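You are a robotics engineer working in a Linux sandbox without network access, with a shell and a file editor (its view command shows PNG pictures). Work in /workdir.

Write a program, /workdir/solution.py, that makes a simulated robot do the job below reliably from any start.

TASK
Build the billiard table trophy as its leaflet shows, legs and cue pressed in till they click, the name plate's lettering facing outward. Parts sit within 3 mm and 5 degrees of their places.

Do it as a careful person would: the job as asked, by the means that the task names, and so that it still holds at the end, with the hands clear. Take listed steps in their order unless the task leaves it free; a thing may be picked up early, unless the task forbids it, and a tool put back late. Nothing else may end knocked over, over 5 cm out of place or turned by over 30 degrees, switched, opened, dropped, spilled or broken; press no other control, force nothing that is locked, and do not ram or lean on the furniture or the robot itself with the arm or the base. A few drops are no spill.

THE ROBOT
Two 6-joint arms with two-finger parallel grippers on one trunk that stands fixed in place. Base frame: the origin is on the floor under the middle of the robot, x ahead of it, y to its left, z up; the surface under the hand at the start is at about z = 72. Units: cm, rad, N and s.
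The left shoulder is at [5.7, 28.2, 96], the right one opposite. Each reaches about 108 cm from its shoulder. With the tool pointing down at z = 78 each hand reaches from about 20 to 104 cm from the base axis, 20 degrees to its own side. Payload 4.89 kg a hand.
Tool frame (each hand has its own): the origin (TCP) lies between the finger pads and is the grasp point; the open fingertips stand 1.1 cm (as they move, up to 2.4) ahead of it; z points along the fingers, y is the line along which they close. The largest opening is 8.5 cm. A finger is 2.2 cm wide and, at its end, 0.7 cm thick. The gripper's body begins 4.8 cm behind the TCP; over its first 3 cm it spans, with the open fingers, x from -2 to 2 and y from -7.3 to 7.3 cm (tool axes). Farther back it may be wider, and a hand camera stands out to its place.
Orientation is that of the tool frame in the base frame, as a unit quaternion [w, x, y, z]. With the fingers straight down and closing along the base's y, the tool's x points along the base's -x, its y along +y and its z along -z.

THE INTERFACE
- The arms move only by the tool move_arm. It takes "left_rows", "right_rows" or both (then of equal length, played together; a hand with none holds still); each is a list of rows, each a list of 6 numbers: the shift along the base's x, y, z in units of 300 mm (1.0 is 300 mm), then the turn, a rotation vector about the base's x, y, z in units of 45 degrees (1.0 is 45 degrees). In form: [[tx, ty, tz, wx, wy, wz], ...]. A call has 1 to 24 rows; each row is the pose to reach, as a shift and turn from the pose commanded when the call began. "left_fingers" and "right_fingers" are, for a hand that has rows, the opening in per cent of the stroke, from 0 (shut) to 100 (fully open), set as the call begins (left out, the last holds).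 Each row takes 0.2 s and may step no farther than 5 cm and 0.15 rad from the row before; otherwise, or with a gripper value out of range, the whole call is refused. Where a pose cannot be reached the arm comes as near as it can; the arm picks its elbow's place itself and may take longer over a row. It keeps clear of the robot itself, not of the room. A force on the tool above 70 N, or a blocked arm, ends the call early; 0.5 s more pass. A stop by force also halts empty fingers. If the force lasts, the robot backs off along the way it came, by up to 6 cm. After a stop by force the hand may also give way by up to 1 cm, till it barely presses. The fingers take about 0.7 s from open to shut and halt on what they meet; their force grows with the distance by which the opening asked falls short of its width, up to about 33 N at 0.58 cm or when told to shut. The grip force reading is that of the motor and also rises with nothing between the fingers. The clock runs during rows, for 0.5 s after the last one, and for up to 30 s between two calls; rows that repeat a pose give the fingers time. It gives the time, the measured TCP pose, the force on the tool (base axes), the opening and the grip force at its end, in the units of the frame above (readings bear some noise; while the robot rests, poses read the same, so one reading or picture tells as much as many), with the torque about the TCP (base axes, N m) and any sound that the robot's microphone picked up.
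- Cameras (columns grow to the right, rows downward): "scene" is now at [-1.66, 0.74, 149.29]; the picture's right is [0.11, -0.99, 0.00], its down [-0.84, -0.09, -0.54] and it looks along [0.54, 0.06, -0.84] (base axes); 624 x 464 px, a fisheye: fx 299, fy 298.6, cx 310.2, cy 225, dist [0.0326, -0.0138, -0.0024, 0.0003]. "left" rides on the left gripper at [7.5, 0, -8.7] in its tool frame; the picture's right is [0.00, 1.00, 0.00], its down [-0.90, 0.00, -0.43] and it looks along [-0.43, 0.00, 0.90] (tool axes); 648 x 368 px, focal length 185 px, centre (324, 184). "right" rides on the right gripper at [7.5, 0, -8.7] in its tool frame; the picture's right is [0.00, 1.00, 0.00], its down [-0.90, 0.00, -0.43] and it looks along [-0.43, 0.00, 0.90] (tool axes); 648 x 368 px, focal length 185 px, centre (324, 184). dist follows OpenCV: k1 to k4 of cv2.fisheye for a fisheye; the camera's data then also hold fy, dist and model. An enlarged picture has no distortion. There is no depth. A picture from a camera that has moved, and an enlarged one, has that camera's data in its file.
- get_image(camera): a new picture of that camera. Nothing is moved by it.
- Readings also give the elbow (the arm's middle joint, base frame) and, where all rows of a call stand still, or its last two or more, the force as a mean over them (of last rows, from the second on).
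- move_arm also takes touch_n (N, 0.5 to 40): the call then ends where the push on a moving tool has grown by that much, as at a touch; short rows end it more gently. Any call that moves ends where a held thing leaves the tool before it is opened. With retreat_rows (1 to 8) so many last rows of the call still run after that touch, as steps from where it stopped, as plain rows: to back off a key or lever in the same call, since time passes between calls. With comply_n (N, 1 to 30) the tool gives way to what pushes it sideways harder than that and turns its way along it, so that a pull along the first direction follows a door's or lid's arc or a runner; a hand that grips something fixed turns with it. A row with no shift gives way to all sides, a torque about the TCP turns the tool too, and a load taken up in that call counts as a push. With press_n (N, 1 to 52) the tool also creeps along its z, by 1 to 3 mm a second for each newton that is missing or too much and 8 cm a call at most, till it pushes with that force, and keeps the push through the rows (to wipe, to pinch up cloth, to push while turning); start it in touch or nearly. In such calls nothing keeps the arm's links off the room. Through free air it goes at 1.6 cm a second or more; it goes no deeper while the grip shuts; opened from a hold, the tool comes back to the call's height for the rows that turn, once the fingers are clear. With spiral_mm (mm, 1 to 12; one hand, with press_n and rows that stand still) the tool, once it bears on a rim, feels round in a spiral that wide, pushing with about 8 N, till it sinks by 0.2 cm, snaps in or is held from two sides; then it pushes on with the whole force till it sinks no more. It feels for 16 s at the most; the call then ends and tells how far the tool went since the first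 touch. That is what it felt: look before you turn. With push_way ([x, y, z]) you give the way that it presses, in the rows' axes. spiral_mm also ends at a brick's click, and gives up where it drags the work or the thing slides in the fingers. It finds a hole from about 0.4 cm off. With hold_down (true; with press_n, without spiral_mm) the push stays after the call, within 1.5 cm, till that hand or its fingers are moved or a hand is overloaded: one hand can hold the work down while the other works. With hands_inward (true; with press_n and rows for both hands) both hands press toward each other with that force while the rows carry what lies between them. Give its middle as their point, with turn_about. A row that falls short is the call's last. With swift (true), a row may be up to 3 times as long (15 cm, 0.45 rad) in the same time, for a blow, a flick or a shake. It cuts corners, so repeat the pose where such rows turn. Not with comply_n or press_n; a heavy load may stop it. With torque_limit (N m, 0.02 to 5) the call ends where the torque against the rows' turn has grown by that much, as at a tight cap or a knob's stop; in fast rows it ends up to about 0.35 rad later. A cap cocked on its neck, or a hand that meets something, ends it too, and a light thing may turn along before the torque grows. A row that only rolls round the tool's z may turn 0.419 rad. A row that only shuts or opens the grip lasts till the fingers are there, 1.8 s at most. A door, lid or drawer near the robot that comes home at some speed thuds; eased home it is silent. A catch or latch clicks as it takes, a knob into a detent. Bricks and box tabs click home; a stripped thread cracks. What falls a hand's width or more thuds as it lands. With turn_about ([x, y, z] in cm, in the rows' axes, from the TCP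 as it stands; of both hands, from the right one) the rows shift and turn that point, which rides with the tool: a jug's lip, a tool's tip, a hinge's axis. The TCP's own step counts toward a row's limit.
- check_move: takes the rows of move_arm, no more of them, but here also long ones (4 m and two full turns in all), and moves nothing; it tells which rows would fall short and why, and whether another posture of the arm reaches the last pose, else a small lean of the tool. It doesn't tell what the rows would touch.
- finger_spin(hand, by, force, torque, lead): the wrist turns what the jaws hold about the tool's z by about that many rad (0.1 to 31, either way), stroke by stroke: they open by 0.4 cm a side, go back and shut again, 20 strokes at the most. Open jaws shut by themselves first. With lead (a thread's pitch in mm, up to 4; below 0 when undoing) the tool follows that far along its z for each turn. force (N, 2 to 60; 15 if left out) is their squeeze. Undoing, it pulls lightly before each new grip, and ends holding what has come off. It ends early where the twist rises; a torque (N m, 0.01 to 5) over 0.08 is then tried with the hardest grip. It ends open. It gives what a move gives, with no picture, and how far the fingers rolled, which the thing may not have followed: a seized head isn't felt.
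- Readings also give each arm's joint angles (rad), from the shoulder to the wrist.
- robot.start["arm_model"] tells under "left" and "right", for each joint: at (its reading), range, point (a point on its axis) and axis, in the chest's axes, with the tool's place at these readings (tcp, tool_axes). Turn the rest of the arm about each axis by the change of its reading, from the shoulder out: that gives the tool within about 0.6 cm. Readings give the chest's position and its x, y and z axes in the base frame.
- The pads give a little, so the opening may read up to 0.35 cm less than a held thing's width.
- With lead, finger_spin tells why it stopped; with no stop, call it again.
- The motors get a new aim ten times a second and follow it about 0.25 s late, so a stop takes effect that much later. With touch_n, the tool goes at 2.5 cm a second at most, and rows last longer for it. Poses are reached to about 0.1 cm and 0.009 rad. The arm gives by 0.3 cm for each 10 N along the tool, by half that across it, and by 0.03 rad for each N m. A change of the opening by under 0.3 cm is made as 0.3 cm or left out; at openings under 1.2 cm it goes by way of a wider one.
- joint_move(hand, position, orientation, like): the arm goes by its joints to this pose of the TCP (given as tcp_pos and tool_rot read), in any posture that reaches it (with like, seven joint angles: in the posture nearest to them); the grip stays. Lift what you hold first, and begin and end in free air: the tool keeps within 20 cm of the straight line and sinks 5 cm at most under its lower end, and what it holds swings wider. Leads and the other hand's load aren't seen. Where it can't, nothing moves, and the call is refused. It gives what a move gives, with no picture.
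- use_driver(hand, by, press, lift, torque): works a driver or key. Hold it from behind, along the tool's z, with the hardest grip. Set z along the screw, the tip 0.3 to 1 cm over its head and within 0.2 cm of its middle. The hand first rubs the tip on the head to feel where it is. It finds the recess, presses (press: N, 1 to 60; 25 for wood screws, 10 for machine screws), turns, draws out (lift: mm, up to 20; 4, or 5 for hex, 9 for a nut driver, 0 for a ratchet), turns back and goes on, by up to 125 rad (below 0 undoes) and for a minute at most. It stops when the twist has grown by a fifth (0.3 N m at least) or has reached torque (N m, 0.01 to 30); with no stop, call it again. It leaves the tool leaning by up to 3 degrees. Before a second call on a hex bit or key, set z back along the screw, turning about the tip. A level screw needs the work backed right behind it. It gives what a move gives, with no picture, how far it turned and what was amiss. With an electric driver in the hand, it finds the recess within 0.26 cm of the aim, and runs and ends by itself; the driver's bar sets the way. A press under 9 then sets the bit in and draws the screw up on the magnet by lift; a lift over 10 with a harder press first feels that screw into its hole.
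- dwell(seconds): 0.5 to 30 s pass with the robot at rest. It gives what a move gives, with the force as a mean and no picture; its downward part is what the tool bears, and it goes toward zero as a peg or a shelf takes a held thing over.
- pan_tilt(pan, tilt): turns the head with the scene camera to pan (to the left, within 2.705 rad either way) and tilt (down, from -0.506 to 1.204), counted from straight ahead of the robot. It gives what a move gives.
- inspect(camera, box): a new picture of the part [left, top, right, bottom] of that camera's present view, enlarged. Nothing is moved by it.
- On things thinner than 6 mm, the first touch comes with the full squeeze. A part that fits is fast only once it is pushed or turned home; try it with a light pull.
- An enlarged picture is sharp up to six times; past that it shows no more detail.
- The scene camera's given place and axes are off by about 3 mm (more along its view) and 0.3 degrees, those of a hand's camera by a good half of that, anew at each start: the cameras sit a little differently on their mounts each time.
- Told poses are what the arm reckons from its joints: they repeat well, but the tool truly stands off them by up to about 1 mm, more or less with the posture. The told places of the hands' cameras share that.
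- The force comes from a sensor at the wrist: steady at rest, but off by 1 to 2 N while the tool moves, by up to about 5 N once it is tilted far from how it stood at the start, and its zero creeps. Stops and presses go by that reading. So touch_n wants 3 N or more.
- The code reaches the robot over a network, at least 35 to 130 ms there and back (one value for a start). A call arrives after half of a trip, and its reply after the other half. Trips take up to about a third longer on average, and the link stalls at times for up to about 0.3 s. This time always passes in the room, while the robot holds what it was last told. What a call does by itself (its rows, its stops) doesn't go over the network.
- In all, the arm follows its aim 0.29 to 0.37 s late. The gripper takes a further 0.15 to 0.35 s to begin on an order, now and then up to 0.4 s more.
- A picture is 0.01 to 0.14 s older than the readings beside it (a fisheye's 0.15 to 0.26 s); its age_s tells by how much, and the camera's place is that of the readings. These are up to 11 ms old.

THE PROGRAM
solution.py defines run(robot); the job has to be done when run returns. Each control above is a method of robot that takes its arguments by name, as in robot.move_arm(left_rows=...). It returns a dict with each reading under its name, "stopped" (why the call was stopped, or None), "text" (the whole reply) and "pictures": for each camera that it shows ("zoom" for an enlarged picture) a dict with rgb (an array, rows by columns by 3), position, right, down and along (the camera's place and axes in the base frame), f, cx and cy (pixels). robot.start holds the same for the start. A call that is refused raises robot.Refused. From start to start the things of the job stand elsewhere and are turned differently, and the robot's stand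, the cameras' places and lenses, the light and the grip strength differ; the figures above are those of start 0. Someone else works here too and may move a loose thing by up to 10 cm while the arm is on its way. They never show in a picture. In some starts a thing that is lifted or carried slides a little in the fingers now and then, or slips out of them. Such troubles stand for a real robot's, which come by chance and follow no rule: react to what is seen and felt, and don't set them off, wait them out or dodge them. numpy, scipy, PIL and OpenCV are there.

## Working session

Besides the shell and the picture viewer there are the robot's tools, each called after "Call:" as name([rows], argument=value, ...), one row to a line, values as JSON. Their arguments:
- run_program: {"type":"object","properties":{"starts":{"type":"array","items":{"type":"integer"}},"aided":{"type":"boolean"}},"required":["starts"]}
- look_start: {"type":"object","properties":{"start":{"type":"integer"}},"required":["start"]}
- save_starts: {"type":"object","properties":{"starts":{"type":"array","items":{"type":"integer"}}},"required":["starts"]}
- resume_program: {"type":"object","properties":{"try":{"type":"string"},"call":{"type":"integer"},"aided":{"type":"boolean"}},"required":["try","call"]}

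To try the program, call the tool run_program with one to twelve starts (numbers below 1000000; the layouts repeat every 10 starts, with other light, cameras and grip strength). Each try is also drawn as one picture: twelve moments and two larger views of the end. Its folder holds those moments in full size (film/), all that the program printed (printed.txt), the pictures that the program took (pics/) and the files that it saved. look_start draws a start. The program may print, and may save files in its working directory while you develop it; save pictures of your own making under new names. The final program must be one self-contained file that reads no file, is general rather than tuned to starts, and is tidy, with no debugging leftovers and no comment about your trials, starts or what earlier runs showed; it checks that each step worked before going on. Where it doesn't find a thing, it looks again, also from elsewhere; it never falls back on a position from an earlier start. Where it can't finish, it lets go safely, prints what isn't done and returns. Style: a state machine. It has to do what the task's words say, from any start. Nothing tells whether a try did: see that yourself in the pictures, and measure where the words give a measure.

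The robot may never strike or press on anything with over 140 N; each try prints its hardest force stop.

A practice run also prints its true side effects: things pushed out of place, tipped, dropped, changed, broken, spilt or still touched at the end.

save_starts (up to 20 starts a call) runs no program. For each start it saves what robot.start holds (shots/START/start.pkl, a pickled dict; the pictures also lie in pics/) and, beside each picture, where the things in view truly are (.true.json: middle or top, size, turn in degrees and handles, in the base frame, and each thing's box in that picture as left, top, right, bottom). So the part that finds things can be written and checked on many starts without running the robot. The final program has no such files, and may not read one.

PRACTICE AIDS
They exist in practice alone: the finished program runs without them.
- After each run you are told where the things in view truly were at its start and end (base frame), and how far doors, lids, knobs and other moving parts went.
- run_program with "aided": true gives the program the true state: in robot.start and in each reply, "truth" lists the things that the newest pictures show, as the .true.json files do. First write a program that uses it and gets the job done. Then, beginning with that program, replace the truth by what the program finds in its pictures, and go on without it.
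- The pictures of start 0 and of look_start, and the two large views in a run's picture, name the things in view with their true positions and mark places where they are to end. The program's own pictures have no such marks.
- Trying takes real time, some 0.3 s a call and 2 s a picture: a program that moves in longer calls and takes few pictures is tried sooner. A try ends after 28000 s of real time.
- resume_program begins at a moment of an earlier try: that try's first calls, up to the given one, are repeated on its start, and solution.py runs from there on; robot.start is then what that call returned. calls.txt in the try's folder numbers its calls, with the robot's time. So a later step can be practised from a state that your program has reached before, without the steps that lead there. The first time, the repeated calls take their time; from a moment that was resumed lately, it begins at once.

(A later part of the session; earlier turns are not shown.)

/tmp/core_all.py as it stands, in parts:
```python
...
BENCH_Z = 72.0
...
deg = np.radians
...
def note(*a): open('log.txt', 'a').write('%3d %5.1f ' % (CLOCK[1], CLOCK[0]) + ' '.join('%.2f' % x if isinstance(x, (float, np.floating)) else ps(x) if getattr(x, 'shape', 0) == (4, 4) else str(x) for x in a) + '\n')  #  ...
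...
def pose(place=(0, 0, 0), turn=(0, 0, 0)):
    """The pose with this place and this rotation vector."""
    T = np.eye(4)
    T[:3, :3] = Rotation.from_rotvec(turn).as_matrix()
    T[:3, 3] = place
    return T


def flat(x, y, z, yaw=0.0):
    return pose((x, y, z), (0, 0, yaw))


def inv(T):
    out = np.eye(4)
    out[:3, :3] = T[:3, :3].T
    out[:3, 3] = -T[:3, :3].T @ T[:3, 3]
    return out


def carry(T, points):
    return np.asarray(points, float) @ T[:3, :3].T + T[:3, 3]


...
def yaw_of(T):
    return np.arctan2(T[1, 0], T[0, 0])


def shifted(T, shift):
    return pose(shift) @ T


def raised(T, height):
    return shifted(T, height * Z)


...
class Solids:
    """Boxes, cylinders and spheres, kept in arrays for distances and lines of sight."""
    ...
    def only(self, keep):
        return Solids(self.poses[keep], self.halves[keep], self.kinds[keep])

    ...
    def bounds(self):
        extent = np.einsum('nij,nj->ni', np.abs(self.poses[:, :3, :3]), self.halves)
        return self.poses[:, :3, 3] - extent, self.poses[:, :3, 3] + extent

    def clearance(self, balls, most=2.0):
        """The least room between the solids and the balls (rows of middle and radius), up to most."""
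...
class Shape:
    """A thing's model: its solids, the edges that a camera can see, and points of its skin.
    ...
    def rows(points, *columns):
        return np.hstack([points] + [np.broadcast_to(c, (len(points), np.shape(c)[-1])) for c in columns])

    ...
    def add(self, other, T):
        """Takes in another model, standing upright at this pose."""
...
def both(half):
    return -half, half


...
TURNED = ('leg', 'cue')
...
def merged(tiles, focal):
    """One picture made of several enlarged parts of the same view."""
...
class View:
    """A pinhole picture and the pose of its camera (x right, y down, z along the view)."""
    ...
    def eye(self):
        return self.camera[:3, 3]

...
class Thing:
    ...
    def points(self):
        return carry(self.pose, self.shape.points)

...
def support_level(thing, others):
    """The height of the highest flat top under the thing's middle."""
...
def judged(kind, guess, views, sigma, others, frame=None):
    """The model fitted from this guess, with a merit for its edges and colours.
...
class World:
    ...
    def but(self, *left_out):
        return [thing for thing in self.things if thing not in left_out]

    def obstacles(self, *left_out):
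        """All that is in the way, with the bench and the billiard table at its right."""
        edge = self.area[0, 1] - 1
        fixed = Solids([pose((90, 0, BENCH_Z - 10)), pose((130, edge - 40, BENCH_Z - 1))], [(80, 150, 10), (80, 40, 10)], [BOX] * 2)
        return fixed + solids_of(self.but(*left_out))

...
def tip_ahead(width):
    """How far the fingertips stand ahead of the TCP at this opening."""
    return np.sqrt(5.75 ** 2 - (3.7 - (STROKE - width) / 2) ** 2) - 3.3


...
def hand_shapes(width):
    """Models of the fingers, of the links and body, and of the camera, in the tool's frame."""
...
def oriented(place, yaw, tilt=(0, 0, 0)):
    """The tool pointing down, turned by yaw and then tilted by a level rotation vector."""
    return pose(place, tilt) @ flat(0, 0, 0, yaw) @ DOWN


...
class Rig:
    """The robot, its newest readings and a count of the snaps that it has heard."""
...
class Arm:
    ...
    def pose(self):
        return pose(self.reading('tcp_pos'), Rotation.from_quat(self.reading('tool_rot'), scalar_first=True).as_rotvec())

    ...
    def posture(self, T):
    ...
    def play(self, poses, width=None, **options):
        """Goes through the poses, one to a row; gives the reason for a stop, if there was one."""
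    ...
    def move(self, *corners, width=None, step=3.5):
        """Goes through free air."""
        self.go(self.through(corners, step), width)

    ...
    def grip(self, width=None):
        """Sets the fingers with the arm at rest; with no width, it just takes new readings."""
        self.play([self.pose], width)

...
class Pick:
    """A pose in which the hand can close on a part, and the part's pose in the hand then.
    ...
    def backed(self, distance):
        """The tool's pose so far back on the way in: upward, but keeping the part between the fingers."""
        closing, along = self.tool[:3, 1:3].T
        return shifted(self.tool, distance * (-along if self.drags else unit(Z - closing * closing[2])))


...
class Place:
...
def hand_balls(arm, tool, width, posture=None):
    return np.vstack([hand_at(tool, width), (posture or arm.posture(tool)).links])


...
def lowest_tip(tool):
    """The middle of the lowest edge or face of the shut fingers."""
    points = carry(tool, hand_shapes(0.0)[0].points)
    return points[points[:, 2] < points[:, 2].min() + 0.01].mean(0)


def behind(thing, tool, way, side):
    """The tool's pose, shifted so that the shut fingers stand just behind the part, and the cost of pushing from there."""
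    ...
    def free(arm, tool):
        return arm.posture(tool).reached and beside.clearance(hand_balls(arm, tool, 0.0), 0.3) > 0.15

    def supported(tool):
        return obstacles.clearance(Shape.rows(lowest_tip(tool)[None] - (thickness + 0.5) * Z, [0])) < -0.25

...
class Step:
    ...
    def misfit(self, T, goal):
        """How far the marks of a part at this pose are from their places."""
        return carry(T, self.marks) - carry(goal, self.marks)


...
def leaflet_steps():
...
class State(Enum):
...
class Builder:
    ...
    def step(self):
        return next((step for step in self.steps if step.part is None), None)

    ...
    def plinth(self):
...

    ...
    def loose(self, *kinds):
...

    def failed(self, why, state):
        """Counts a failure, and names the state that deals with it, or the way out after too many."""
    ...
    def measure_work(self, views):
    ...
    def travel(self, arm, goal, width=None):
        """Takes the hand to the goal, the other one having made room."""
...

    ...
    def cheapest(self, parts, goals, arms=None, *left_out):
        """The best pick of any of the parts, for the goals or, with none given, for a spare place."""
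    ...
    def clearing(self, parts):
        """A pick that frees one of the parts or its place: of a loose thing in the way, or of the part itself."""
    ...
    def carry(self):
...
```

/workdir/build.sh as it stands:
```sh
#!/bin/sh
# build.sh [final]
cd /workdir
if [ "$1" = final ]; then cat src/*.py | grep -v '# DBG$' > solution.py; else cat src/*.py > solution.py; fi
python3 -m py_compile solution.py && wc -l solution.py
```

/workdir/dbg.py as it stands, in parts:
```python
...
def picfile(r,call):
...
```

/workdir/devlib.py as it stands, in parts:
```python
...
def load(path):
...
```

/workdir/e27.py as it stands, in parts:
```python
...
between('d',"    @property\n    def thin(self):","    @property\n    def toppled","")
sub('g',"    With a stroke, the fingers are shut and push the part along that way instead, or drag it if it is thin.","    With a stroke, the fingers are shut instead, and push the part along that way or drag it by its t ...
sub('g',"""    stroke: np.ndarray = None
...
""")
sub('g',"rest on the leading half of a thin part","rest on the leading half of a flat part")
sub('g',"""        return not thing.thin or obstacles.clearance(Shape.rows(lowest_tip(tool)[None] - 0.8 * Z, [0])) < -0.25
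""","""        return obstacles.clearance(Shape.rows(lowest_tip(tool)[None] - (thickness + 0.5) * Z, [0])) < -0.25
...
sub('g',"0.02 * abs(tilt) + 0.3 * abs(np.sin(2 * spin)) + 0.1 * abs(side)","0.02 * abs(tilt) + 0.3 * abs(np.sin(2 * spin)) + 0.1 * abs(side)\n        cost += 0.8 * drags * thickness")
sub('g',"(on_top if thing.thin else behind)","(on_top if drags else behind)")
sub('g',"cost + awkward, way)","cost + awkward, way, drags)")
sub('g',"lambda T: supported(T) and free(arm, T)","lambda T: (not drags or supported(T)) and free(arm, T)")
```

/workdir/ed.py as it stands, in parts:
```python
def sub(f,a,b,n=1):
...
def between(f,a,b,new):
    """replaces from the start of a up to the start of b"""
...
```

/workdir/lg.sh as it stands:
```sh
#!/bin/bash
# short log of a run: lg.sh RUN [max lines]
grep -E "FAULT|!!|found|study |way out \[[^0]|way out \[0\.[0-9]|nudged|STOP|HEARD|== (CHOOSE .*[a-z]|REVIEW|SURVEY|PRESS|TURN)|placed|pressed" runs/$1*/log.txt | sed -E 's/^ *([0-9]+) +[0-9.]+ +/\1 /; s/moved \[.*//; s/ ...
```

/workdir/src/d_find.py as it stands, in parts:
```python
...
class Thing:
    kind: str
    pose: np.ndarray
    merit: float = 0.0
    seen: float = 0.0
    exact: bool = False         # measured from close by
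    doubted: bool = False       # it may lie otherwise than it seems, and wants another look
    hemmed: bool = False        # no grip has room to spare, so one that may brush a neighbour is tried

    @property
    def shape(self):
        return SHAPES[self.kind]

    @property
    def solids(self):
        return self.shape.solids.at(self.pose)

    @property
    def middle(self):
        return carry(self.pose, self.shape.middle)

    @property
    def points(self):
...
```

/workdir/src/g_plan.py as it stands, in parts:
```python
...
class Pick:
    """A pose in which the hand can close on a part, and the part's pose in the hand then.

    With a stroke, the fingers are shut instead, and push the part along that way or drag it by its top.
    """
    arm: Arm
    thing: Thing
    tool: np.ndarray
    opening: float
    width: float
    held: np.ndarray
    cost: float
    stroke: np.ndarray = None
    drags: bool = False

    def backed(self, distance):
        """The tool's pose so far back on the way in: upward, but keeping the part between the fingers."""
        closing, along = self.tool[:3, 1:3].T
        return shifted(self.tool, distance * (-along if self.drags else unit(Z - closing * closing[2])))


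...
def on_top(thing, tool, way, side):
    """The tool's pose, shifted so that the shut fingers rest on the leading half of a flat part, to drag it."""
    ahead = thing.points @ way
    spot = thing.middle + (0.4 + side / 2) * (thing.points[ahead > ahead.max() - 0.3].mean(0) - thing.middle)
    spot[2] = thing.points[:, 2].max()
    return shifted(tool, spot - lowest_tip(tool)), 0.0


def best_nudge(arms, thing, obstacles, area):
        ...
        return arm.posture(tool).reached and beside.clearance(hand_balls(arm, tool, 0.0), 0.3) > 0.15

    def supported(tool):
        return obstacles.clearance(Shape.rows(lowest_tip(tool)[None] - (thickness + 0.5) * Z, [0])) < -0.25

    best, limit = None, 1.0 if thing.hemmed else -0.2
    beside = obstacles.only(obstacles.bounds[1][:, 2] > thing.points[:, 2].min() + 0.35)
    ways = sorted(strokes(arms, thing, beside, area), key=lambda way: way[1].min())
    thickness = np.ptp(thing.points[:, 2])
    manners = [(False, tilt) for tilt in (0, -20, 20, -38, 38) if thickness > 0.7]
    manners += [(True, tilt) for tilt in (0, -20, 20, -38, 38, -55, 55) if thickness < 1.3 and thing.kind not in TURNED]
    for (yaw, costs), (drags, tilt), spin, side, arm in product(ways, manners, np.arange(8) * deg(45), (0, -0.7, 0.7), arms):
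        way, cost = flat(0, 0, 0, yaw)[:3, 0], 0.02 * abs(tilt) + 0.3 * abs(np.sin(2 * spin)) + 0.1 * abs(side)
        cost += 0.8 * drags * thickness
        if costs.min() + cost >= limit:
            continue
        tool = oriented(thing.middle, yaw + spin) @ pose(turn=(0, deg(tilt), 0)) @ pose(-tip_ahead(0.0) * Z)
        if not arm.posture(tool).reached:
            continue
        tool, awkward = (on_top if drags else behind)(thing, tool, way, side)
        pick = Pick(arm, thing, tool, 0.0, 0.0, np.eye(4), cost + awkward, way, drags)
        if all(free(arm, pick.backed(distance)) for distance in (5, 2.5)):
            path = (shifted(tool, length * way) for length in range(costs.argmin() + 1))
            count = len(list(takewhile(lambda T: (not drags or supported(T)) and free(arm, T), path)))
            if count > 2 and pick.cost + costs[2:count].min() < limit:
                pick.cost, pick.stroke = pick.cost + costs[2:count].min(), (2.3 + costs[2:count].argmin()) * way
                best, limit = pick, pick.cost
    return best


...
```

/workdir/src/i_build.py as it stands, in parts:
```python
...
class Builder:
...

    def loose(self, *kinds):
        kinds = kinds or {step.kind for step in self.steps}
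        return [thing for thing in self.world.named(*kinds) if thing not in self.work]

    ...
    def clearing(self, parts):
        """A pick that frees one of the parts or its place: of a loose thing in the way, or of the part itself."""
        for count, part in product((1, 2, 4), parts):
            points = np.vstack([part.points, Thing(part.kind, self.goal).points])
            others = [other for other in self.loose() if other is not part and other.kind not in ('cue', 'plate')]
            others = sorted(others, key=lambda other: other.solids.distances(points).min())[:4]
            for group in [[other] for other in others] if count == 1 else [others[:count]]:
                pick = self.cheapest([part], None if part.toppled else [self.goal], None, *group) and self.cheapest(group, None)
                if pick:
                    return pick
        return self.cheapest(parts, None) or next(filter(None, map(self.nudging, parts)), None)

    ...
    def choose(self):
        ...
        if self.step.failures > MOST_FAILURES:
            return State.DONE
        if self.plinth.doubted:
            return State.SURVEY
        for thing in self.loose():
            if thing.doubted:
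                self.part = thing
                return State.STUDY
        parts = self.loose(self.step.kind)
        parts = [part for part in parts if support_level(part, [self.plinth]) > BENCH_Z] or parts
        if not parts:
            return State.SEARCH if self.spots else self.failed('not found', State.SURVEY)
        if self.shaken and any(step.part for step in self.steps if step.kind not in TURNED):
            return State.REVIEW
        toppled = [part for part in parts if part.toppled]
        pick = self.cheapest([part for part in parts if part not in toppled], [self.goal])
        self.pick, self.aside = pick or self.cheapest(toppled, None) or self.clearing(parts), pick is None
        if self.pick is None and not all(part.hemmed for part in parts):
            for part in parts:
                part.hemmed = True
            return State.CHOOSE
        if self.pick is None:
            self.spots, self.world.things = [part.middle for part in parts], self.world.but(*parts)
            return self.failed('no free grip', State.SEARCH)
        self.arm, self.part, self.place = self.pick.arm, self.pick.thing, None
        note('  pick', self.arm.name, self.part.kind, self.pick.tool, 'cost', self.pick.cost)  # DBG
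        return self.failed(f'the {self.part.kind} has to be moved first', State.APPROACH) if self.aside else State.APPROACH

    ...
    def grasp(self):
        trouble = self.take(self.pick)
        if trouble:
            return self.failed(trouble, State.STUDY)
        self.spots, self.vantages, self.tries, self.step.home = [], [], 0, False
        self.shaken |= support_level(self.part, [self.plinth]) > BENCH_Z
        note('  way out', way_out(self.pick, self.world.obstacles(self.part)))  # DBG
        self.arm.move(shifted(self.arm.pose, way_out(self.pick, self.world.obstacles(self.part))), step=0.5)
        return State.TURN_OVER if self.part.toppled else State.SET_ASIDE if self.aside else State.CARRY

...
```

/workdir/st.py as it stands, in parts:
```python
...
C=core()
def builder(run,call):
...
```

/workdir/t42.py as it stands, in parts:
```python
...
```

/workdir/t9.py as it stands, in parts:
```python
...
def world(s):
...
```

Call:
resume_program(try="038_start66", call=402)

```text
start 66: the program ran to its end; ended at 1971 s after 501 calls; force stops 0; side effects: none; picture: runs/039_start66/film.png
truly, at the start (base frame, cm): marble trophy plinth middle [68.2, -0.3, 73.3], turned -90.0 degrees; pinned trophy beam middle [47.8, -18.8, 73.9], turned -26.0 degrees; end slate middle [83.9, 7.8, 72.4], turned -94.0 degrees; short cushion rail middle [80.6, -23.1, 72.7], turned -3.0 degrees; long cushion rail middle [71.6, -25.0, 72.7], turned -91.0 degrees; pinned trophy beam middle [65.1, -26.2, 73.9], turned -93.0 degrees; end slate middle [84.5, -10.2, 72.4], turned 75.0 degrees; short cushion rail middle [91.3, -31.3, 72.7], turned 126.0 degrees; long cushion rail middle [75.6, -25.5, 72.7], turned -90.0 degrees; middle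 slate middle [85.3, -0.7, 72.4], turned -91.0 degrees; white trophy ball middle [81.7, -8.7, 74.0], turned -37.0 degrees; red trophy ball middle [51.3, 12.6, 73.1], turned 83.0 degrees; yellow trophy ball middle [75.4, 25.8, 74.9], turned -118.0 degrees; brass name plate middle [79.8, 22.5, 74.3], turned -90.0 degrees; turned trophy leg middle [96.1, 25.9, 73.1], turned -16.0 degrees; turned trophy leg middle [57.2, 18.8, 73.1], turned 138.0 degrees
truly, at the end (base frame, cm): marble trophy plinth middle [68.2, -0.3, 73.3], turned -90.0 degrees; pinned trophy beam middle [65.2, -0.3, 80.5], turned 90.0 degrees; end slate middle [69.5, 5.7, 80.6], turned 90.0 degrees; short cushion rail middle [80.6, -23.1, 72.7], turned -3.0 degrees; long cushion rail middle [71.6, -25.0, 72.7], turned -91.0 degrees; pinned trophy beam middle [74.0, -0.3, 80.5], turned 90.0 degrees; end slate middle [69.7, -4.8, 75.0], turned 2.0 degrees; short cushion rail middle [91.3, -31.3, 72.7], turned 126.0 degrees; long cushion rail middle [75.6, -25.5, 72.7], turned -90.0 degrees; middle slate middle [85.3, -0.7, 72.4], turned -91.0 degrees; white trophy ball middle [74.0, 18.5, 74.6], turned 21.0 degrees; red trophy ball middle [51.3, 12.6, 73.1], turned 83.0 degrees; yellow trophy ball middle [75.4, 25.8, 74.9], turned -118.0 degrees; brass name plate middle [79.8, 22.5, 74.3], turned -90.0 degrees; turned trophy leg middle [65.2, 6.3, 76.5], turned 180.0 degrees; turned trophy leg middle [74.0, -6.9, 76.5], turned 161.0 degrees
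right slate: the end slate has to be moved first
right slate: the end slate has to be moved first
right slate: the end slate has to be moved first
right slate: the end slate has to be moved first
right slate: the end slate has to be moved first
right slate: the end slate has to be moved first
right slate: the end slate has to be moved first
right slate: the end slate has to be moved first
right slate: the end slate has to be moved first
right slate: the end slate has to be moved first
right slate: the end slate has to be moved first
right slate: the end slate has to be moved first
right slate: the end slate has to be moved first
right slate: the end slate has to be moved first
right slate: the end slate has to be moved first
right slate: the end slate has to be moved first
right slate: the end slate has to be moved first
right slate: the end slate has to be moved first
right slate: the end slate has to be moved first
Not done: right slate, middle slate, left rail, right rail, rear rail, front rail, white ball, red ball, yellow ball, cue, name plate
```

```bash
cd /workdir; ./lg.sh 039 45
```

```text
403 == CHOOSE right slate
403 !! the end slate has to be moved first
415 nudged [ 0.03 -7.29 -0. ] -0.25 [0.0, 0.3, 0.1]
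428 found end slate (69.51 -4.83 74.60 | -0.2 -0.1 2.6) 0.92
432 study end slate (69.53 -4.82 74.51 | 0.1 -0.0 2.6) 0.94 
432 !! the end slate has to be moved first
441 nudged [-0. -7.25 -0. ] -0.19 [0.1, -0.3, 0.0]
454 found end slate (69.55 -4.87 74.62 | -0.2 0.0 2.5) 0.88
458 study end slate (69.53 -4.85 74.52 | 0.0 -0.0 2.5) 0.97 
458 !! the end slate has to be moved first
470 nudged [-0.01 -7.32 -0. ] -0.18 [0.1, -0.1, 0.1]
483 found end slate (69.55 -4.85 74.57 | -0.3 -0.1 2.5) 0.90
487 study end slate (69.56 -4.83 74.51 | 0.0 -0.0 2.5) 0.95 
487 !! the end slate has to be moved first
499 nudged [-0.12 -7.32 -0. ] -0.21 [0.0, -0.3, -0.2]
512 found end slate (69.55 -4.84 74.61 | -0.2 0.3 2.7) 0.92
516 study end slate (69.57 -4.82 74.52 | 0.0 -0.0 2.6) 0.92 
516 !! the end slate has to be moved first
528 nudged [-0.03 -7.27 -0. ] -0.25 [0.5, 0.1, 0.0]
541 found end slate (69.55 -4.78 74.55 | -0.1 0.4 2.6) 0.89
546 study end slate (69.56 -4.83 74.53 | 0.0 -0.0 2.5) 0.95 
546 !! the end slate has to be moved first
558 nudged [ 0.04 -7.27 -0. ] -0.23 [0.4, -0.1, -0.2]
571 found end slate (69.58 -4.85 74.58 | -0.3 -0.1 2.4) 0.91
575 study end slate (69.59 -4.84 74.51 | 0.0 -0.0 2.5) 0.95 
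575 !! the end slate has to be moved first
585 nudged [-0.02 -7.34 -0. ] -0.24 [0.6, -0.1, -0.5]
598 found end slate (69.54 -4.84 74.63 | -0.5 -0.2 2.4) 0.92
602 study end slate (69.59 -4.85 74.53 | 0.0 -0.1 2.4) 0.97 
602 !! the end slate has to be moved first
611 nudged [-0. -7.28 -0. ] -0.22 [0.0, 0.2, -0.2]
624 found end slate (69.57 -4.83 74.64 | -0.5 -0.3 2.4) 0.93
628 study end slate (69.61 -4.86 74.53 | 0.0 -0.0 2.5) 0.97 
628 !! the end slate has to be moved first
638 nudged [-0.02 -7.3 -0. ] -0.26 [0.1, 0.3, 0.4]
651 found end slate (69.60 -4.83 74.56 | -0.4 0.2 2.4) 0.87
655 study end slate (69.63 -4.84 74.53 | -0.0 -0.0 2.4) 0.96 
655 !! the end slate has to be moved first
666 nudged [-0.07 -6.36 -0. ] -0.22 [0.1, -0.2, 0.1]
679 found end slate (69.65 -4.86 74.64 | -0.7 -0.2 2.4) 0.95
683 study end slate (69.65 -4.85 74.53 | 0.1 -0.0 2.4) 0.97 
683 !! the end slate has to be moved first
695 nudged [ 0.06 -7.29 -0. ] -0.25 [-0.2, -0.1, 0.0]
708 found end slate (69.61 -4.83 74.60 | -0.1 0.2 2.5) 0.93
712 study end slate (69.66 -4.85 74.54 | 0.1 -0.0 2.4) 0.96 
```

```bash
cd /workdir; grep -A8 "nudged" runs/03[0-4]*/log.txt runs/02*/log.txt | grep -E "nudged|found|study" | cut -c6-150 | head -30
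```

```text
031_start47/log.txt:688 1125.8   nudged [-3.17 -0.11 -0.  ] -0.08 [2.6, 0.0, 5.9]
033_start57/log.txt:219 417.3   nudged [-12.37  -0.03  -0.  ] -0.01 [0.3, 0.6, 0.5]
033_start57/log.txt-230 423.3   found leg (56.93 6.14 73.10 | 0.6 89.1 123.2) 0.83
033_start57/log.txt-234 431.1   study leg (56.96 6.15 72.99 | 45.8 87.1 168.4) 0.79 moved [ 0.03  0.01 -0.06] 0.04
020_start13/log.txt:451 711.2   nudged [-2.82  1.62 -0.  ] -0.05 [-0.1, 0.2, -0.2]
020_start13/log.txt-462 716.6   found end slate (83.14 13.53 71.99 | -0.2 -0.0 -95.1) 0.76
020_start13/log.txt-462 716.6   found white ball (88.32 14.32 74.00 | -0.0 0.0 0.0) 0.91
020_start13/log.txt-462 716.6   found red ball (83.98 12.41 74.00 | 0.0 0.0 0.7) 0.96
020_start13/log.txt-462 716.6   found plate (80.17 25.08 72.39 | 0.8 -0.1 -90.1) 0.80
020_start13/log.txt:469 743.8   nudged [-1.1  2.  -0. ] -0.01 [-1.2, -0.5, -0.2]
020_start13/log.txt-480 751.5   found end slate (82.83 14.56 71.99 | -0.2 -0.1 -87.0) 0.74
020_start13/log.txt-480 751.5   found white ball (87.78 15.89 74.00 | 0.0 0.0 0.1) 0.94
020_start13/log.txt-480 751.5   found red ball (83.74 13.50 74.00 | 0.0 0.0 0.3) 0.96
020_start14/log.txt:179 316.8   nudged [-0.    2.28  0.  ] 0.04 [0.7, 0.0, -1.1]
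020_start14/log.txt-190 323.3   found leg (101.17 31.98 73.16 | 0.1 89.1 -32.5) 0.71
020_start14/log.txt-200 334.5   found leg (101.24 31.97 73.21 | 0.8 89.1 -31.8) 0.71
020_start17/log.txt:233 405.9   nudged [-2.98  0.16  0.  ] 0.05 [0.2, 0.7, 1.2]
020_start17/log.txt-244 411.8   found leg (66.35 7.18 73.16 | 0.3 88.9 153.4) 0.70
020_start17/log.txt:255 440.9   nudged [-10.33   0.05   0.  ] 0.04 [1.1, 0.4, 0.1]
020_start17/log.txt-266 446.9   found leg (57.56 7.30 73.13 | 0.0 89.0 -172.5) 0.69
027_start27/log.txt:235 454.4   nudged [-12.33  -0.01   0.  ] 0.04 [1.3, -0.1, 0.3]
027_start27/log.txt-246 460.6   found leg (57.01 6.38 73.12 | 0.0 89.0 120.4) 0.82
027_start27/log.txt-250 469.6   study leg (57.01 6.36 73.03 | 47.6 87.2 167.9) 0.82 moved [ 0.01 -0.02 -0.04] 0.04
029_start47/log.txt:224 411.5   nudged [-7.13  0.12  0.  ] 0.10 [0.0, 0.4, 0.3]
029_start47/log.txt-235 417.6   found leg (61.94 7.00 73.13 | 0.0 89.0 146.9) 0.76
029_start47/log.txt-239 425.7   study leg (61.97 7.03 72.98 | 45.7 87.1 -167.2) 0.77 moved [ 0.03  0.02 -0.1 ] 0.04
029_start47/log.txt:688 1144.7   nudged [-0.12 16.3   0.  ] 0.04 [-0.4, 0.0, 0.7]
029_start47/log.txt-699 1152.5   found plate (63.37 7.85 74.76 | -103.0 0.7 -0.1) 0.50
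029_start47/log.txt-703 1163.9   study plate (63.82 10.74 73.61 | -89.6 -4.7 -179.8) 0.43 moved [ 0.46 -0.84 -0.72] 3.13
029_start47/log.txt:785 1295.6   nudged [-0.13 16.32 -0.  ] -0.02 [-0.4, -0.1, 0.6]
```

```bash
cd /workdir; cat > e29.py <<'EOF'
from ed import *
between('g',"    thickness = np.ptp(thing.points[:, 2])","        if costs.min() + cost >= limit:","""    tilts = [tilt * Y for tilt in (0, -20, 20, -38, 38) + both(55) * thing.thin] + [lean * X for lean in (-15, 15, -30, 30)]
    for (yaw, costs), tilt, spin, side, arm in product(ways, tilts, np.arange(8) * deg(45), (0, -0.7, 0.7), arms):
        way, cost = flat(0, 0, 0, yaw)[:3, 0], np.abs(tilt) @ [0.04, 0.02, 0] + 0.3 * abs(np.sin(2 * spin)) + 0.1 * abs(side)
""")
sub('g',"pose(turn=(0, deg(tilt), 0)) @ pose(-tip_ahead(0.0) * Z)","pose(turn=deg(tilt)) @ pose(-tip_ahead(0.0) * Z)")
sub('g',"(on_top if drags else behind)","(on_top if thing.thin else behind)")
sub('g',"cost + awkward, way, drags)","cost + awkward, way)")
sub('g',"lambda T: (not drags or supported(T)) and free(arm, T)","lambda T: supported(T) and free(arm, T)")
sub('g',"        return obstacles.clearance(Shape.rows(lowest_tip(tool)[None] - (thickness + 0.5) * Z, [0])) < -0.25","        return not thing.thin or obstacles.clearance(Shape.rows(lowest_tip(tool)[None] - 0.8 * Z, [0])) < -0.25")
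sub('g',"    With a stroke, the fingers are shut instead, and push the part along that way or drag it by its top.","    With a stroke, the fingers are shut and push the part along that way instead, or drag it if it is thin.")
sub('g',"""    drags: bool = False
""","""
    @property
    def drags(self):
        return self.stroke is not None and self.thing.thin
""")
sub('g',"rest on the leading half of a flat part","rest on the leading half of a thin part")
sub('d',"    @property\n    def toppled","""    @property
    def thin(self):
        return self.kind == 'plate' and bool(abs(self.pose[2, 1]) > 0.995)

    @property
    def toppled""")
EOF
python3 e29.py; ./build.sh; python3 t42.py 2>/dev/null | head -8
```

```text
2611 solution.py
(None 0 0): nudge none (2.0+3.1s)
(0 1.4 90): nudge none (1.8+11.6s)
(-3 1.4 92): nudge none (1.8+6.3s)
(7 1.4 88): nudge left drag 0 tilt 30 cost -5.0 stroke [10.3  0.   0. ] at [0.1 1.3 2.9] (2.2+2.8s)
(0 1.4 0): nudge none (1.6+6.4s)
(1 -2 0): nudge left drag 0 tilt 0 cost -1.2 stroke [-0.   2.3 -0. ] at [ 1.  -8.9  2.9] (1.6+8.9s)
(0 4 10): nudge left drag 0 tilt 0 cost -0.5 stroke [ 0.  -2.3  0. ] at [ 0.7 11.2  2.9] (1.4+5.7s)
(0 0 45): nudge none (1.5+4.1s)
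```

```bash
cd /workdir; cat > t43.py <<'EOF'
from st import *
C.note=lambda *a:None
B=builder('038_start66',402); p=[t for t in B.loose('end slate')][0]; P=B.plinth.pose
ob=B.world.obstacles(p); beside=ob.only(ob.bounds[1][:,2]>p.points[:,2].min()+.35)
way=P[:3,0]; yaw=C.yaw_of(P); a=B.rig.arms[0]
for lean in (-38,-30,-22,-15,0,15,22,30,38):
    for spin in (90,):
        tool=C.oriented(p.middle,yaw+C.deg(spin))@C.pose(turn=(C.deg(lean),0,0))@C.pose(-C.tip_ahead(0.)*C.Z)
        tool,c=C.behind(p,tool,way,0)
        k=C.Pick(a,p,tool,0,0,np.eye(4),0,way)
        print(lean,round(c,2),C.carry(C.inv(P),C.lowest_tip(tool)).round(1),(P[:3,0]@tool[:3,2]).round(2),[round(float(beside.clearance(C.hand_balls(a,T,0.),.5)),2) for T in [k.backed(5),k.backed(2.5),tool]+[C.shifted(tool,l*way) for l in (1,2,4,8)]])
EOF
python3 t43.py
```

```text
-38 0.0 [-2.7  1.3  2.9] -0.61 [0.5, 0.5, -0.41, 0.43, 0.5, 0.1, 0.5]
-30 0.1 [-2.3  1.3  2.9] -0.5 [0.5, 0.5, -0.41, 0.03, 0.5, 0.5, 0.5]
-22 0.08 [-2.3  1.3  2.9] -0.37 [0.5, 0.06, -0.61, -0.34, 0.39, 0.5, 0.5]
-15 0.35 [-1.9  1.3  2.9] -0.26 [0.5, -0.36, -0.53, -0.53, -0.06, 0.47, 0.5]
0 0.39 [-2.6  1.4  2.9] 0.0 [-0.38, -0.52, -0.67, -0.67, -0.67, -0.33, 0.5]
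15 0.28 [-2.7  1.6  2.9] 0.26 [-0.44, -0.7, -0.68, -0.63, -0.53, -0.53, 0.5]
22 0.36 [-2.7  1.6  2.9] 0.38 [-0.44, -0.69, -0.69, -0.69, -0.63, -0.63, -0.16]
30 0.28 [-2.3  1.6  2.9] 0.5 [-0.42, -0.67, -0.68, -0.68, -0.67, -0.67, -0.27]
38 0.33 [-2.3  1.6  2.9] 0.62 [-0.62, -0.64, -0.7, -0.7, -0.7, -0.7, -0.47]
```

```bash
cd /workdir; cat > e30.py <<'EOF'
from ed import *
between('i',"        parts = self.loose(self.step.kind)\n","        if self.pick is None and not all(part.hemmed","""        parts = [thing for thing in self.loose() if self.on_plinth(thing)] or self.loose(self.step.kind)
        if not parts:
            return State.SEARCH if self.spots else self.failed('not found', State.SURVEY)
        if self.shaken and self.undoable:
            return State.REVIEW
        ready = [part for part in parts if part.kind == self.step.kind and not part.toppled]
        pick = self.cheapest(ready, [self.goal])
        self.pick, self.aside = pick or self.cheapest([part for part in parts if part not in ready], None) or self.clearing(parts), pick is None
""")
sub('i',"""        if self.pick is None:
            self.spots, self.world.things =""","""        if self.pick is None and self.undoable and parts[0].exact and self.on_plinth(parts[0]):
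            self.pick = self.cheapest([self.undoable.part], None)
            if self.pick:
                self.undoable.part = None
        if self.pick is None:
            self.spots, self.world.things =""")
sub('i',"        self.shaken |= support_level(self.part, [self.plinth]) > BENCH_Z\n","        self.shaken |= self.on_plinth(self.part)\n")
sub('i',"""    def loose(self, *kinds):""",'''    @property
    def undoable(self):
        """The last step done whose part is not pressed in."""
        return next((step for step in reversed(self.steps) if step.part and step.kind not in TURNED), None)

    def on_plinth(self, thing):
        return support_level(thing, [self.plinth]) > BENCH_Z

    def loose(self, *kinds):''')
sub('i',"self.cheapest([part], None if part.toppled else [self.goal], None, *group)","self.cheapest([part], goals, None, *group)")
sub('i',"""            points = np.vstack([part.points, Thing(part.kind, self.goal).points])
""","""            goals = [self.goal] * (part.kind == self.step.kind and not part.toppled)
            points = np.vstack([part.points] + [Thing(part.kind, goal).points for goal in goals])
""")
EOF
python3 e30.py; ./build.sh; python3 - <<'EOF'
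import glob,pickle,solution as C,numpy as np
# loose parts that lay on the plinth at a run's first state
for d in sorted(glob.glob('runs/0*')):
    fs=sorted(glob.glob(d+'/state*.pkl'),key=lambda f:int(f.split('state')[-1][:-4]))
    if not fs: continue
    seen=set()
    for f in fs:
        S=pickle.load(open(f,'rb'))
        if 'parts' not in S: break
        T=[C.Thing(k,p) for k,p,m,e in S['things']]; P=[t for t in T if t.kind=='plinth']
        kinds={s.kind for s in C.leaflet_steps()}
        cur=next((s.kind for s,i in zip(C.leaflet_steps(),S['parts']) if i is None),None)
        for i,t in enumerate(T):
            if t.kind in kinds and t.kind!=cur and i not in S['parts'] and C.support_level(t,P)>72 and t.kind not in seen:
                seen.add(t.kind); print(d[5:],f.split('state')[-1][:-4],cur,'|',t.kind,C.carry(C.inv(P[0].pose),t.middle).round(1))
EOF
```

```text
2623 solution.py
```

Call:
resume_program(try="038_start66", call=402)

```text
start 66: the program ran to its end; ended at 1018 s after 198 calls; force stops 0; side effects: none; picture: runs/040_start66/film.png
truly, at the start (base frame, cm): marble trophy plinth middle [68.2, -0.3, 73.3], turned -90.0 degrees; pinned trophy beam middle [47.8, -18.8, 73.9], turned -26.0 degrees; end slate middle [83.9, 7.8, 72.4], turned -94.0 degrees; short cushion rail middle [80.6, -23.1, 72.7], turned -3.0 degrees; long cushion rail middle [71.6, -25.0, 72.7], turned -91.0 degrees; pinned trophy beam middle [65.1, -26.2, 73.9], turned -93.0 degrees; end slate middle [84.5, -10.2, 72.4], turned 75.0 degrees; short cushion rail middle [91.3, -31.3, 72.7], turned 126.0 degrees; long cushion rail middle [75.6, -25.5, 72.7], turned -90.0 degrees; middle slate middle [85.3, -0.7, 72.4], turned -91.0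 degrees; white trophy ball middle [81.7, -8.7, 74.0], turned -37.0 degrees; red trophy ball middle [51.3, 12.6, 73.1], turned 83.0 degrees; yellow trophy ball middle [75.4, 25.8, 74.9], turned -118.0 degrees; brass name plate middle [79.8, 22.5, 74.3], turned -90.0 degrees; turned trophy leg middle [96.1, 25.9, 73.1], turned -16.0 degrees; turned trophy leg middle [57.2, 18.8, 73.1], turned 138.0 degrees
truly, at the end (base frame, cm): marble trophy plinth middle [68.2, -0.3, 73.3], turned -90.0 degrees; pinned trophy beam middle [65.2, -0.3, 80.5], turned 90.0 degrees; end slate middle [69.6, -6.2, 80.6], turned -90.0 degrees; short cushion rail middle [80.6, -23.1, 72.7], turned -3.0 degrees; long cushion rail middle [71.6, -25.0, 72.7], turned -91.0 degrees; pinned trophy beam middle [74.0, -0.3, 80.5], turned 90.0 degrees; end slate middle [69.5, 5.7, 80.6], turned 90.0 degrees; short cushion rail middle [91.3, -31.3, 72.7], turned 126.0 degrees; long cushion rail middle [75.6, -25.5, 72.7], turned -90.0 degrees; middle slate middle [69.5, -0.2, 80.6], turned -90.0 degrees; white trophy ball middle [74.0, 18.5, 74.6], turned 21.0 degrees; red trophy ball middle [51.3, 12.6, 73.1], turned 83.0 degrees; yellow trophy ball middle [75.4, 25.8, 74.9], turned -118.0 degrees; brass name plate middle [79.8, 22.5, 74.3], turned -90.0 degrees; turned trophy leg middle [65.2, 6.3, 76.5], turned 180.0 degrees; turned trophy leg middle [74.0, -6.9, 76.5], turned 161.0 degrees
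left slate: the end slate has to be moved first
left slate: it moved in the fingers
left slate: slipped out of the fingers
left slate: the end slate has to be moved first
middle slate: it moved in the fingers
middle slate: slipped out of the fingers
Not done: left rail, right rail, rear rail, front rail, white ball, red ball, yellow ball, cue, name plate
```

```bash
cd /workdir; ./lg.sh 040 60
```

```text
403 == CHOOSE right slate
403 !! the end slate has to be moved first
417 HEARD thud
417 STOP stopped in row 15 (left hand): the held thing left the tool; the commanded pose is now the measured one [0.6, 0.0, 0.2] [
417 !! it moved in the fingers
419 !! slipped out of the fingers
430 found end slate (48.84 -1.31 71.94 | 0.1 -0.2 52.2) 0.97
430 == CHOOSE left slate
434 study end slate (48.85 -1.31 71.98 | -0.0 0.0 52.2) 0.94 
434 == REVIEW 
439 !! the end slate has to be moved first
450 nudged [-0.07 -5.86 0. ] 0.08 [0.1, 0.0, 0.9]
463 found end slate (69.42 -9.61 74.61 | -0.4 -0.1 -0.2) 0.88
467 study end slate (69.41 -9.64 74.59 | -0.1 0.0 -0.2) 0.97 
502 placed (-0.01 0.04 0.02 | 1.0 -0.2 -0.2) merit 0.94 [-0.03 -0.02 -0.05 -0.03 0. 0.1 ]
502 == CHOOSE right slate
502 == REVIEW 
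535 placed (-0.06 -0.01 -0.02 | -0.7 0.4 0.0) merit 0.93 [-0.01 0.06 0.01 -0.01 0.07 -0.09]
535 == CHOOSE middle slate
550 FAULT ['middle_slate', 'P1', '4', '12.5', '60', '0', '0'] (72.15 -1.38 84.01 | 0.2 0.3 59.8)
551 !! it moved in the fingers
553 !! slipped out of the fingers
563 found middle slate (72.17 -1.48 81.09 | 0.1 0.2 -119.9) 0.91
567 study middle slate (72.19 -1.47 81.06 | -0.0 -1.3 -120.0) 0.92 
567 == REVIEW 
598 placed (-0.01 -0.02 0.04 | -0.2 -0.2 -0.1) merit 0.96 [-0.02 0.02 0.05 -0.02 0. 0.02]
598 == CHOOSE left rail
```

```bash
cd /workdir; cat > faults/lift.py <<'EOF'
# practice only: lifts the right end of the front beam and lets it go
def _lift(B,h):
    beam=B.steps[5].part; arm=B.rig.arms[1]
    tool=oriented(carry(beam.pose,(4.3,0,0.3))+tip_ahead(1.8)*Z,yaw_of(beam.pose))
    if abs(arm.posture(tool).spin)>1.7: tool=tool@flat(0,0,0,np.pi)
    B.travel(arm,raised(tool,5),2.8); arm.move(tool,step=.5); arm.grip(0)
    piv=carry(beam.pose,(-6.6,0,0)); R=pose(piv,-h/13.2*beam.pose[:3,1])@pose(-piv)
    arm.play(arm.between(arm.pose,R@arm.pose,.2,.02)); arm.grip(2.8); arm.move(raised(arm.pose,6),step=.6); B.arm=arm
    note('  FAULT lifted')
_lift(B,float(_args[2]))
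EOF
grep -m1 '== CHOOSE right slate' runs/035_start64/log.txt; echo "035_start64 $(grep -m1 '== CHOOSE right slate' runs/035_start64/log.txt | awk '{print $1}') 2 lift 1.6" > resume.txt; cat resume.txt
```

```text
332 528.9 == CHOOSE right slate
035_start64 332 2 lift 1.6
```

```bash
cd /workdir; grep -c "slipped" runs/035_start64/log.txt
```

```text
0
```

Call:
resume_program(try="035_start64", call=332)

```text
start 64: the program ran to its end; ended at 636 s after 65 calls; force stops 0; side effects: none; picture: runs/041_start64/film.png
truly, at the start (base frame, cm): marble trophy plinth middle [74.2, -0.3, 73.3], turned -89.0 degrees; pinned trophy beam middle [65.5, -24.5, 73.9], turned -90.0 degrees; end slate middle [90.0, 8.9, 72.4], turned -90.0 degrees; short cushion rail middle [88.4, -28.7, 72.7], turned 6.0 degrees; long cushion rail middle [48.6, -14.0, 72.7], turned -162.0 degrees; pinned trophy beam middle [71.8, -25.7, 73.9], turned 80.0 degrees; end slate middle [90.1, -12.7, 72.4], turned -86.0 degrees; short cushion rail middle [54.7, -26.9, 72.7], turned -11.0 degrees; long cushion rail middle [81.0, -26.0, 72.7], turned -96.0 degrees; middle slate middle [90.2, -2.8, 72.4], turned -88.0 degrees; white trophy ball middle [62.6, 17.9, 73.1], turned -125.0 degrees; red trophy ball middle [93.1, 17.9, 73.1], turned 135.0 degrees; yellow trophy ball middle [90.8, 3.2, 73.1], turned 98.0 degrees; brass name plate middle [84.8, 22.5, 74.3], turned -90.0 degrees; turned trophy leg middle [53.4, 4.0, 73.1], turned 176.0 degrees; turned trophy leg middle [52.2, 13.2, 73.1], turned -174.0 degrees
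truly, at the end (base frame, cm): marble trophy plinth middle [74.2, -0.3, 73.3], turned -89.0 degrees; pinned trophy beam middle [80.0, -0.2, 80.5], turned -89.0 degrees; end slate middle [75.8, -6.3, 80.6], turned -89.0 degrees; short cushion rail middle [88.4, -28.7, 72.7], turned 6.0 degrees; long cushion rail middle [48.6, -14.0, 72.7], turned -162.0 degrees; pinned trophy beam middle [71.2, -0.4, 80.5], turned 91.0 degrees; end slate middle [75.5, 5.7, 80.6], turned 91.0 degrees; short cushion rail middle [54.7, -26.9, 72.7], turned -11.0 degrees; long cushion rail middle [81.0, -26.0, 72.7], turned -96.0 degrees; middle slate middle [75.6, -0.3, 80.6], turned -89.0 degrees; white trophy ball middle [62.6, 17.9, 73.1], turned -125.0 degrees; red trophy ball middle [93.1, 17.9, 73.1], turned 135.0 degrees; yellow trophy ball middle [90.8, 3.2, 73.1], turned 98.0 degrees; brass name plate middle [84.8, 22.5, 74.3], turned -90.0 degrees; turned trophy leg middle [80.2, -6.8, 76.5], turned 160.0 degrees; turned trophy leg middle [71.1, 6.2, 76.5], turned -43.0 degrees
Not done: left rail, right rail, rear rail, front rail, white ball, red ball, yellow ball, cue, name plate
```

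```bash
cd /workdir; ./lg.sh 041 40; grep -E "review (front b|left)" runs/041*/log.txt | cut -c1-170 | head
```

```text
339 FAULT lifted
339 == CHOOSE right slate
369 placed (0.04 0.05 -0.01 | 0.3 0.1 -0.1) merit 0.91 [ 0.04 -0.03 -0.04 0.04 -0.05 0.01]
369 == CHOOSE middle slate
395 placed (-0.00 -0.03 -0.02 | -0.2 -0.1 0.0) merit 0.97 [-0.03 -0. -0.01 -0.03 0. -0.03]
395 == CHOOSE left rail
```

```bash
cd /workdir; cat > t44.py <<'EOF'
"""false alarms of the review, on the stored last views"""
from t39 import *
import glob,os,re
worst=[]
for d in sorted(glob.glob('runs/02[79]*')+glob.glob('runs/03[35]*'))[int(sys.argv[1])::2]:
    run=d[5:]; log=open(d+'/log.txt').read()
    if '== REVIEW' not in log or not os.path.exists(d+'/start.pkl'): continue
    call=int(re.findall(r'(\d+) +[\d.]+ == REVIEW',log)[-1]); L=[l.split() for l in open(d+'/calls.txt')]
    ids=[int(l[0]) for l in L if int(l[0])>call and l[3]=='inspect'][:4]
    S=pickle.load(open(d+'/state%d.pkl'%call,'rb')); B=builder(run,call)
    pics=[load(picfile(run,i)) for i in ids]; p=C.merged(pics,pics[0]['f'])
    k=0 if 'left' in os.path.basename(picfile(run,ids[0])) else None
    rig=C.Rig(__import__('types').SimpleNamespace(start=pickle.load(open(d+'/start.pkl','rb'))))
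    k=int(re.findall(r'pick (left|right)',log)[-1]=='right')
    tool=C.View(p,S['views'][k]).told@C.inv(rig.arms[k].mount); f,b,_=C.hand_shapes(8.5); h=f.solids+b.solids
    v=C.View(p,S['views'][k],S['errors'][k],C.Solids(tool@h.poses,h.halves+.08,h.kinds))
    ok=B.measure_work([v]); out=[]
    for step in B.steps:
        part=step.part; others=B.world.but(part)
        there,moved=(C.judged(part.kind,part.pose,[v],s,others) for s in C.REVIEW_SLACKS)
        m=np.abs(step.misfit(moved.pose,part.pose)).max()
        if m>.3 and moved.merit>1.1*there.merit and part.kind not in C.TURNED: out.append('%s %.2f>%.2f s%.2f off%.1f'%(step.name,moved.merit,there.merit,there.seen,m))
    print(run,ok,out,flush=True)
EOF
(python3 t44.py 0 > /tmp/a.txt 2>&1 &  python3 t44.py 1 > /tmp/b.txt 2>&1; wait); cat /tmp/a.txt /tmp/b.txt | grep -v "True \[\]" | cut -c1-200; cat /tmp/a.txt /tmp/b.txt | wc -l
```

```text
027_start25 True ['right slate 0.49>0.42 s0.21 off0.4']
027_start27 True ['name plate 0.86>0.73 s0.58 off0.5']
027_start32 True ['right slate 0.42>0.36 s0.21 off0.7', 'middle slate 0.68>0.61 s0.32 off0.5', 'name plate 0.80>0.70 s0.59 off0.3']
029_start35 True ['left slate 0.67>0.59 s0.35 off0.4']
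029_start44 True ['rear beam 0.07>0.00 s0.00 off0.4']
029_start46 True ['left slate 0.66>0.59 s0.33 off0.5', 'name plate 0.95>0.82 s0.58 off0.9']
033_start48 True ['right slate 0.48>0.41 s0.21 off0.3']
033_start50 True ['name plate 0.84>0.70 s0.59 off0.7']
033_start52 True ['name plate 0.83>0.72 s0.58 off0.7']
035_start58 True ['rear beam 0.07>0.00 s0.00 off0.3']
035_start60 True ['right slate 0.45>0.41 s0.21 off0.4']
035_start64 True ['left slate 0.62>0.55 s0.33 off0.4']
035_start66 True ['name plate 0.90>0.76 s0.60 off0.6']
027_start33 True ['rear beam 0.08>0.00 s0.05 off0.3']
029_start45 True ['right slate 0.47>0.39 s0.21 off0.6']
033_start53 True ['rear beam 0.08>0.00 s0.00 off0.4']
033_start57 True ['name plate 0.88>0.66 s0.58 off0.8']
035_start59 True ['left slate 0.67>0.59 s0.35 off0.5', 'name plate 0.77>0.69 s0.58 off1.1']
035_start67 True ['name plate 0.91>0.65 s0.58 off1.1']
38
```

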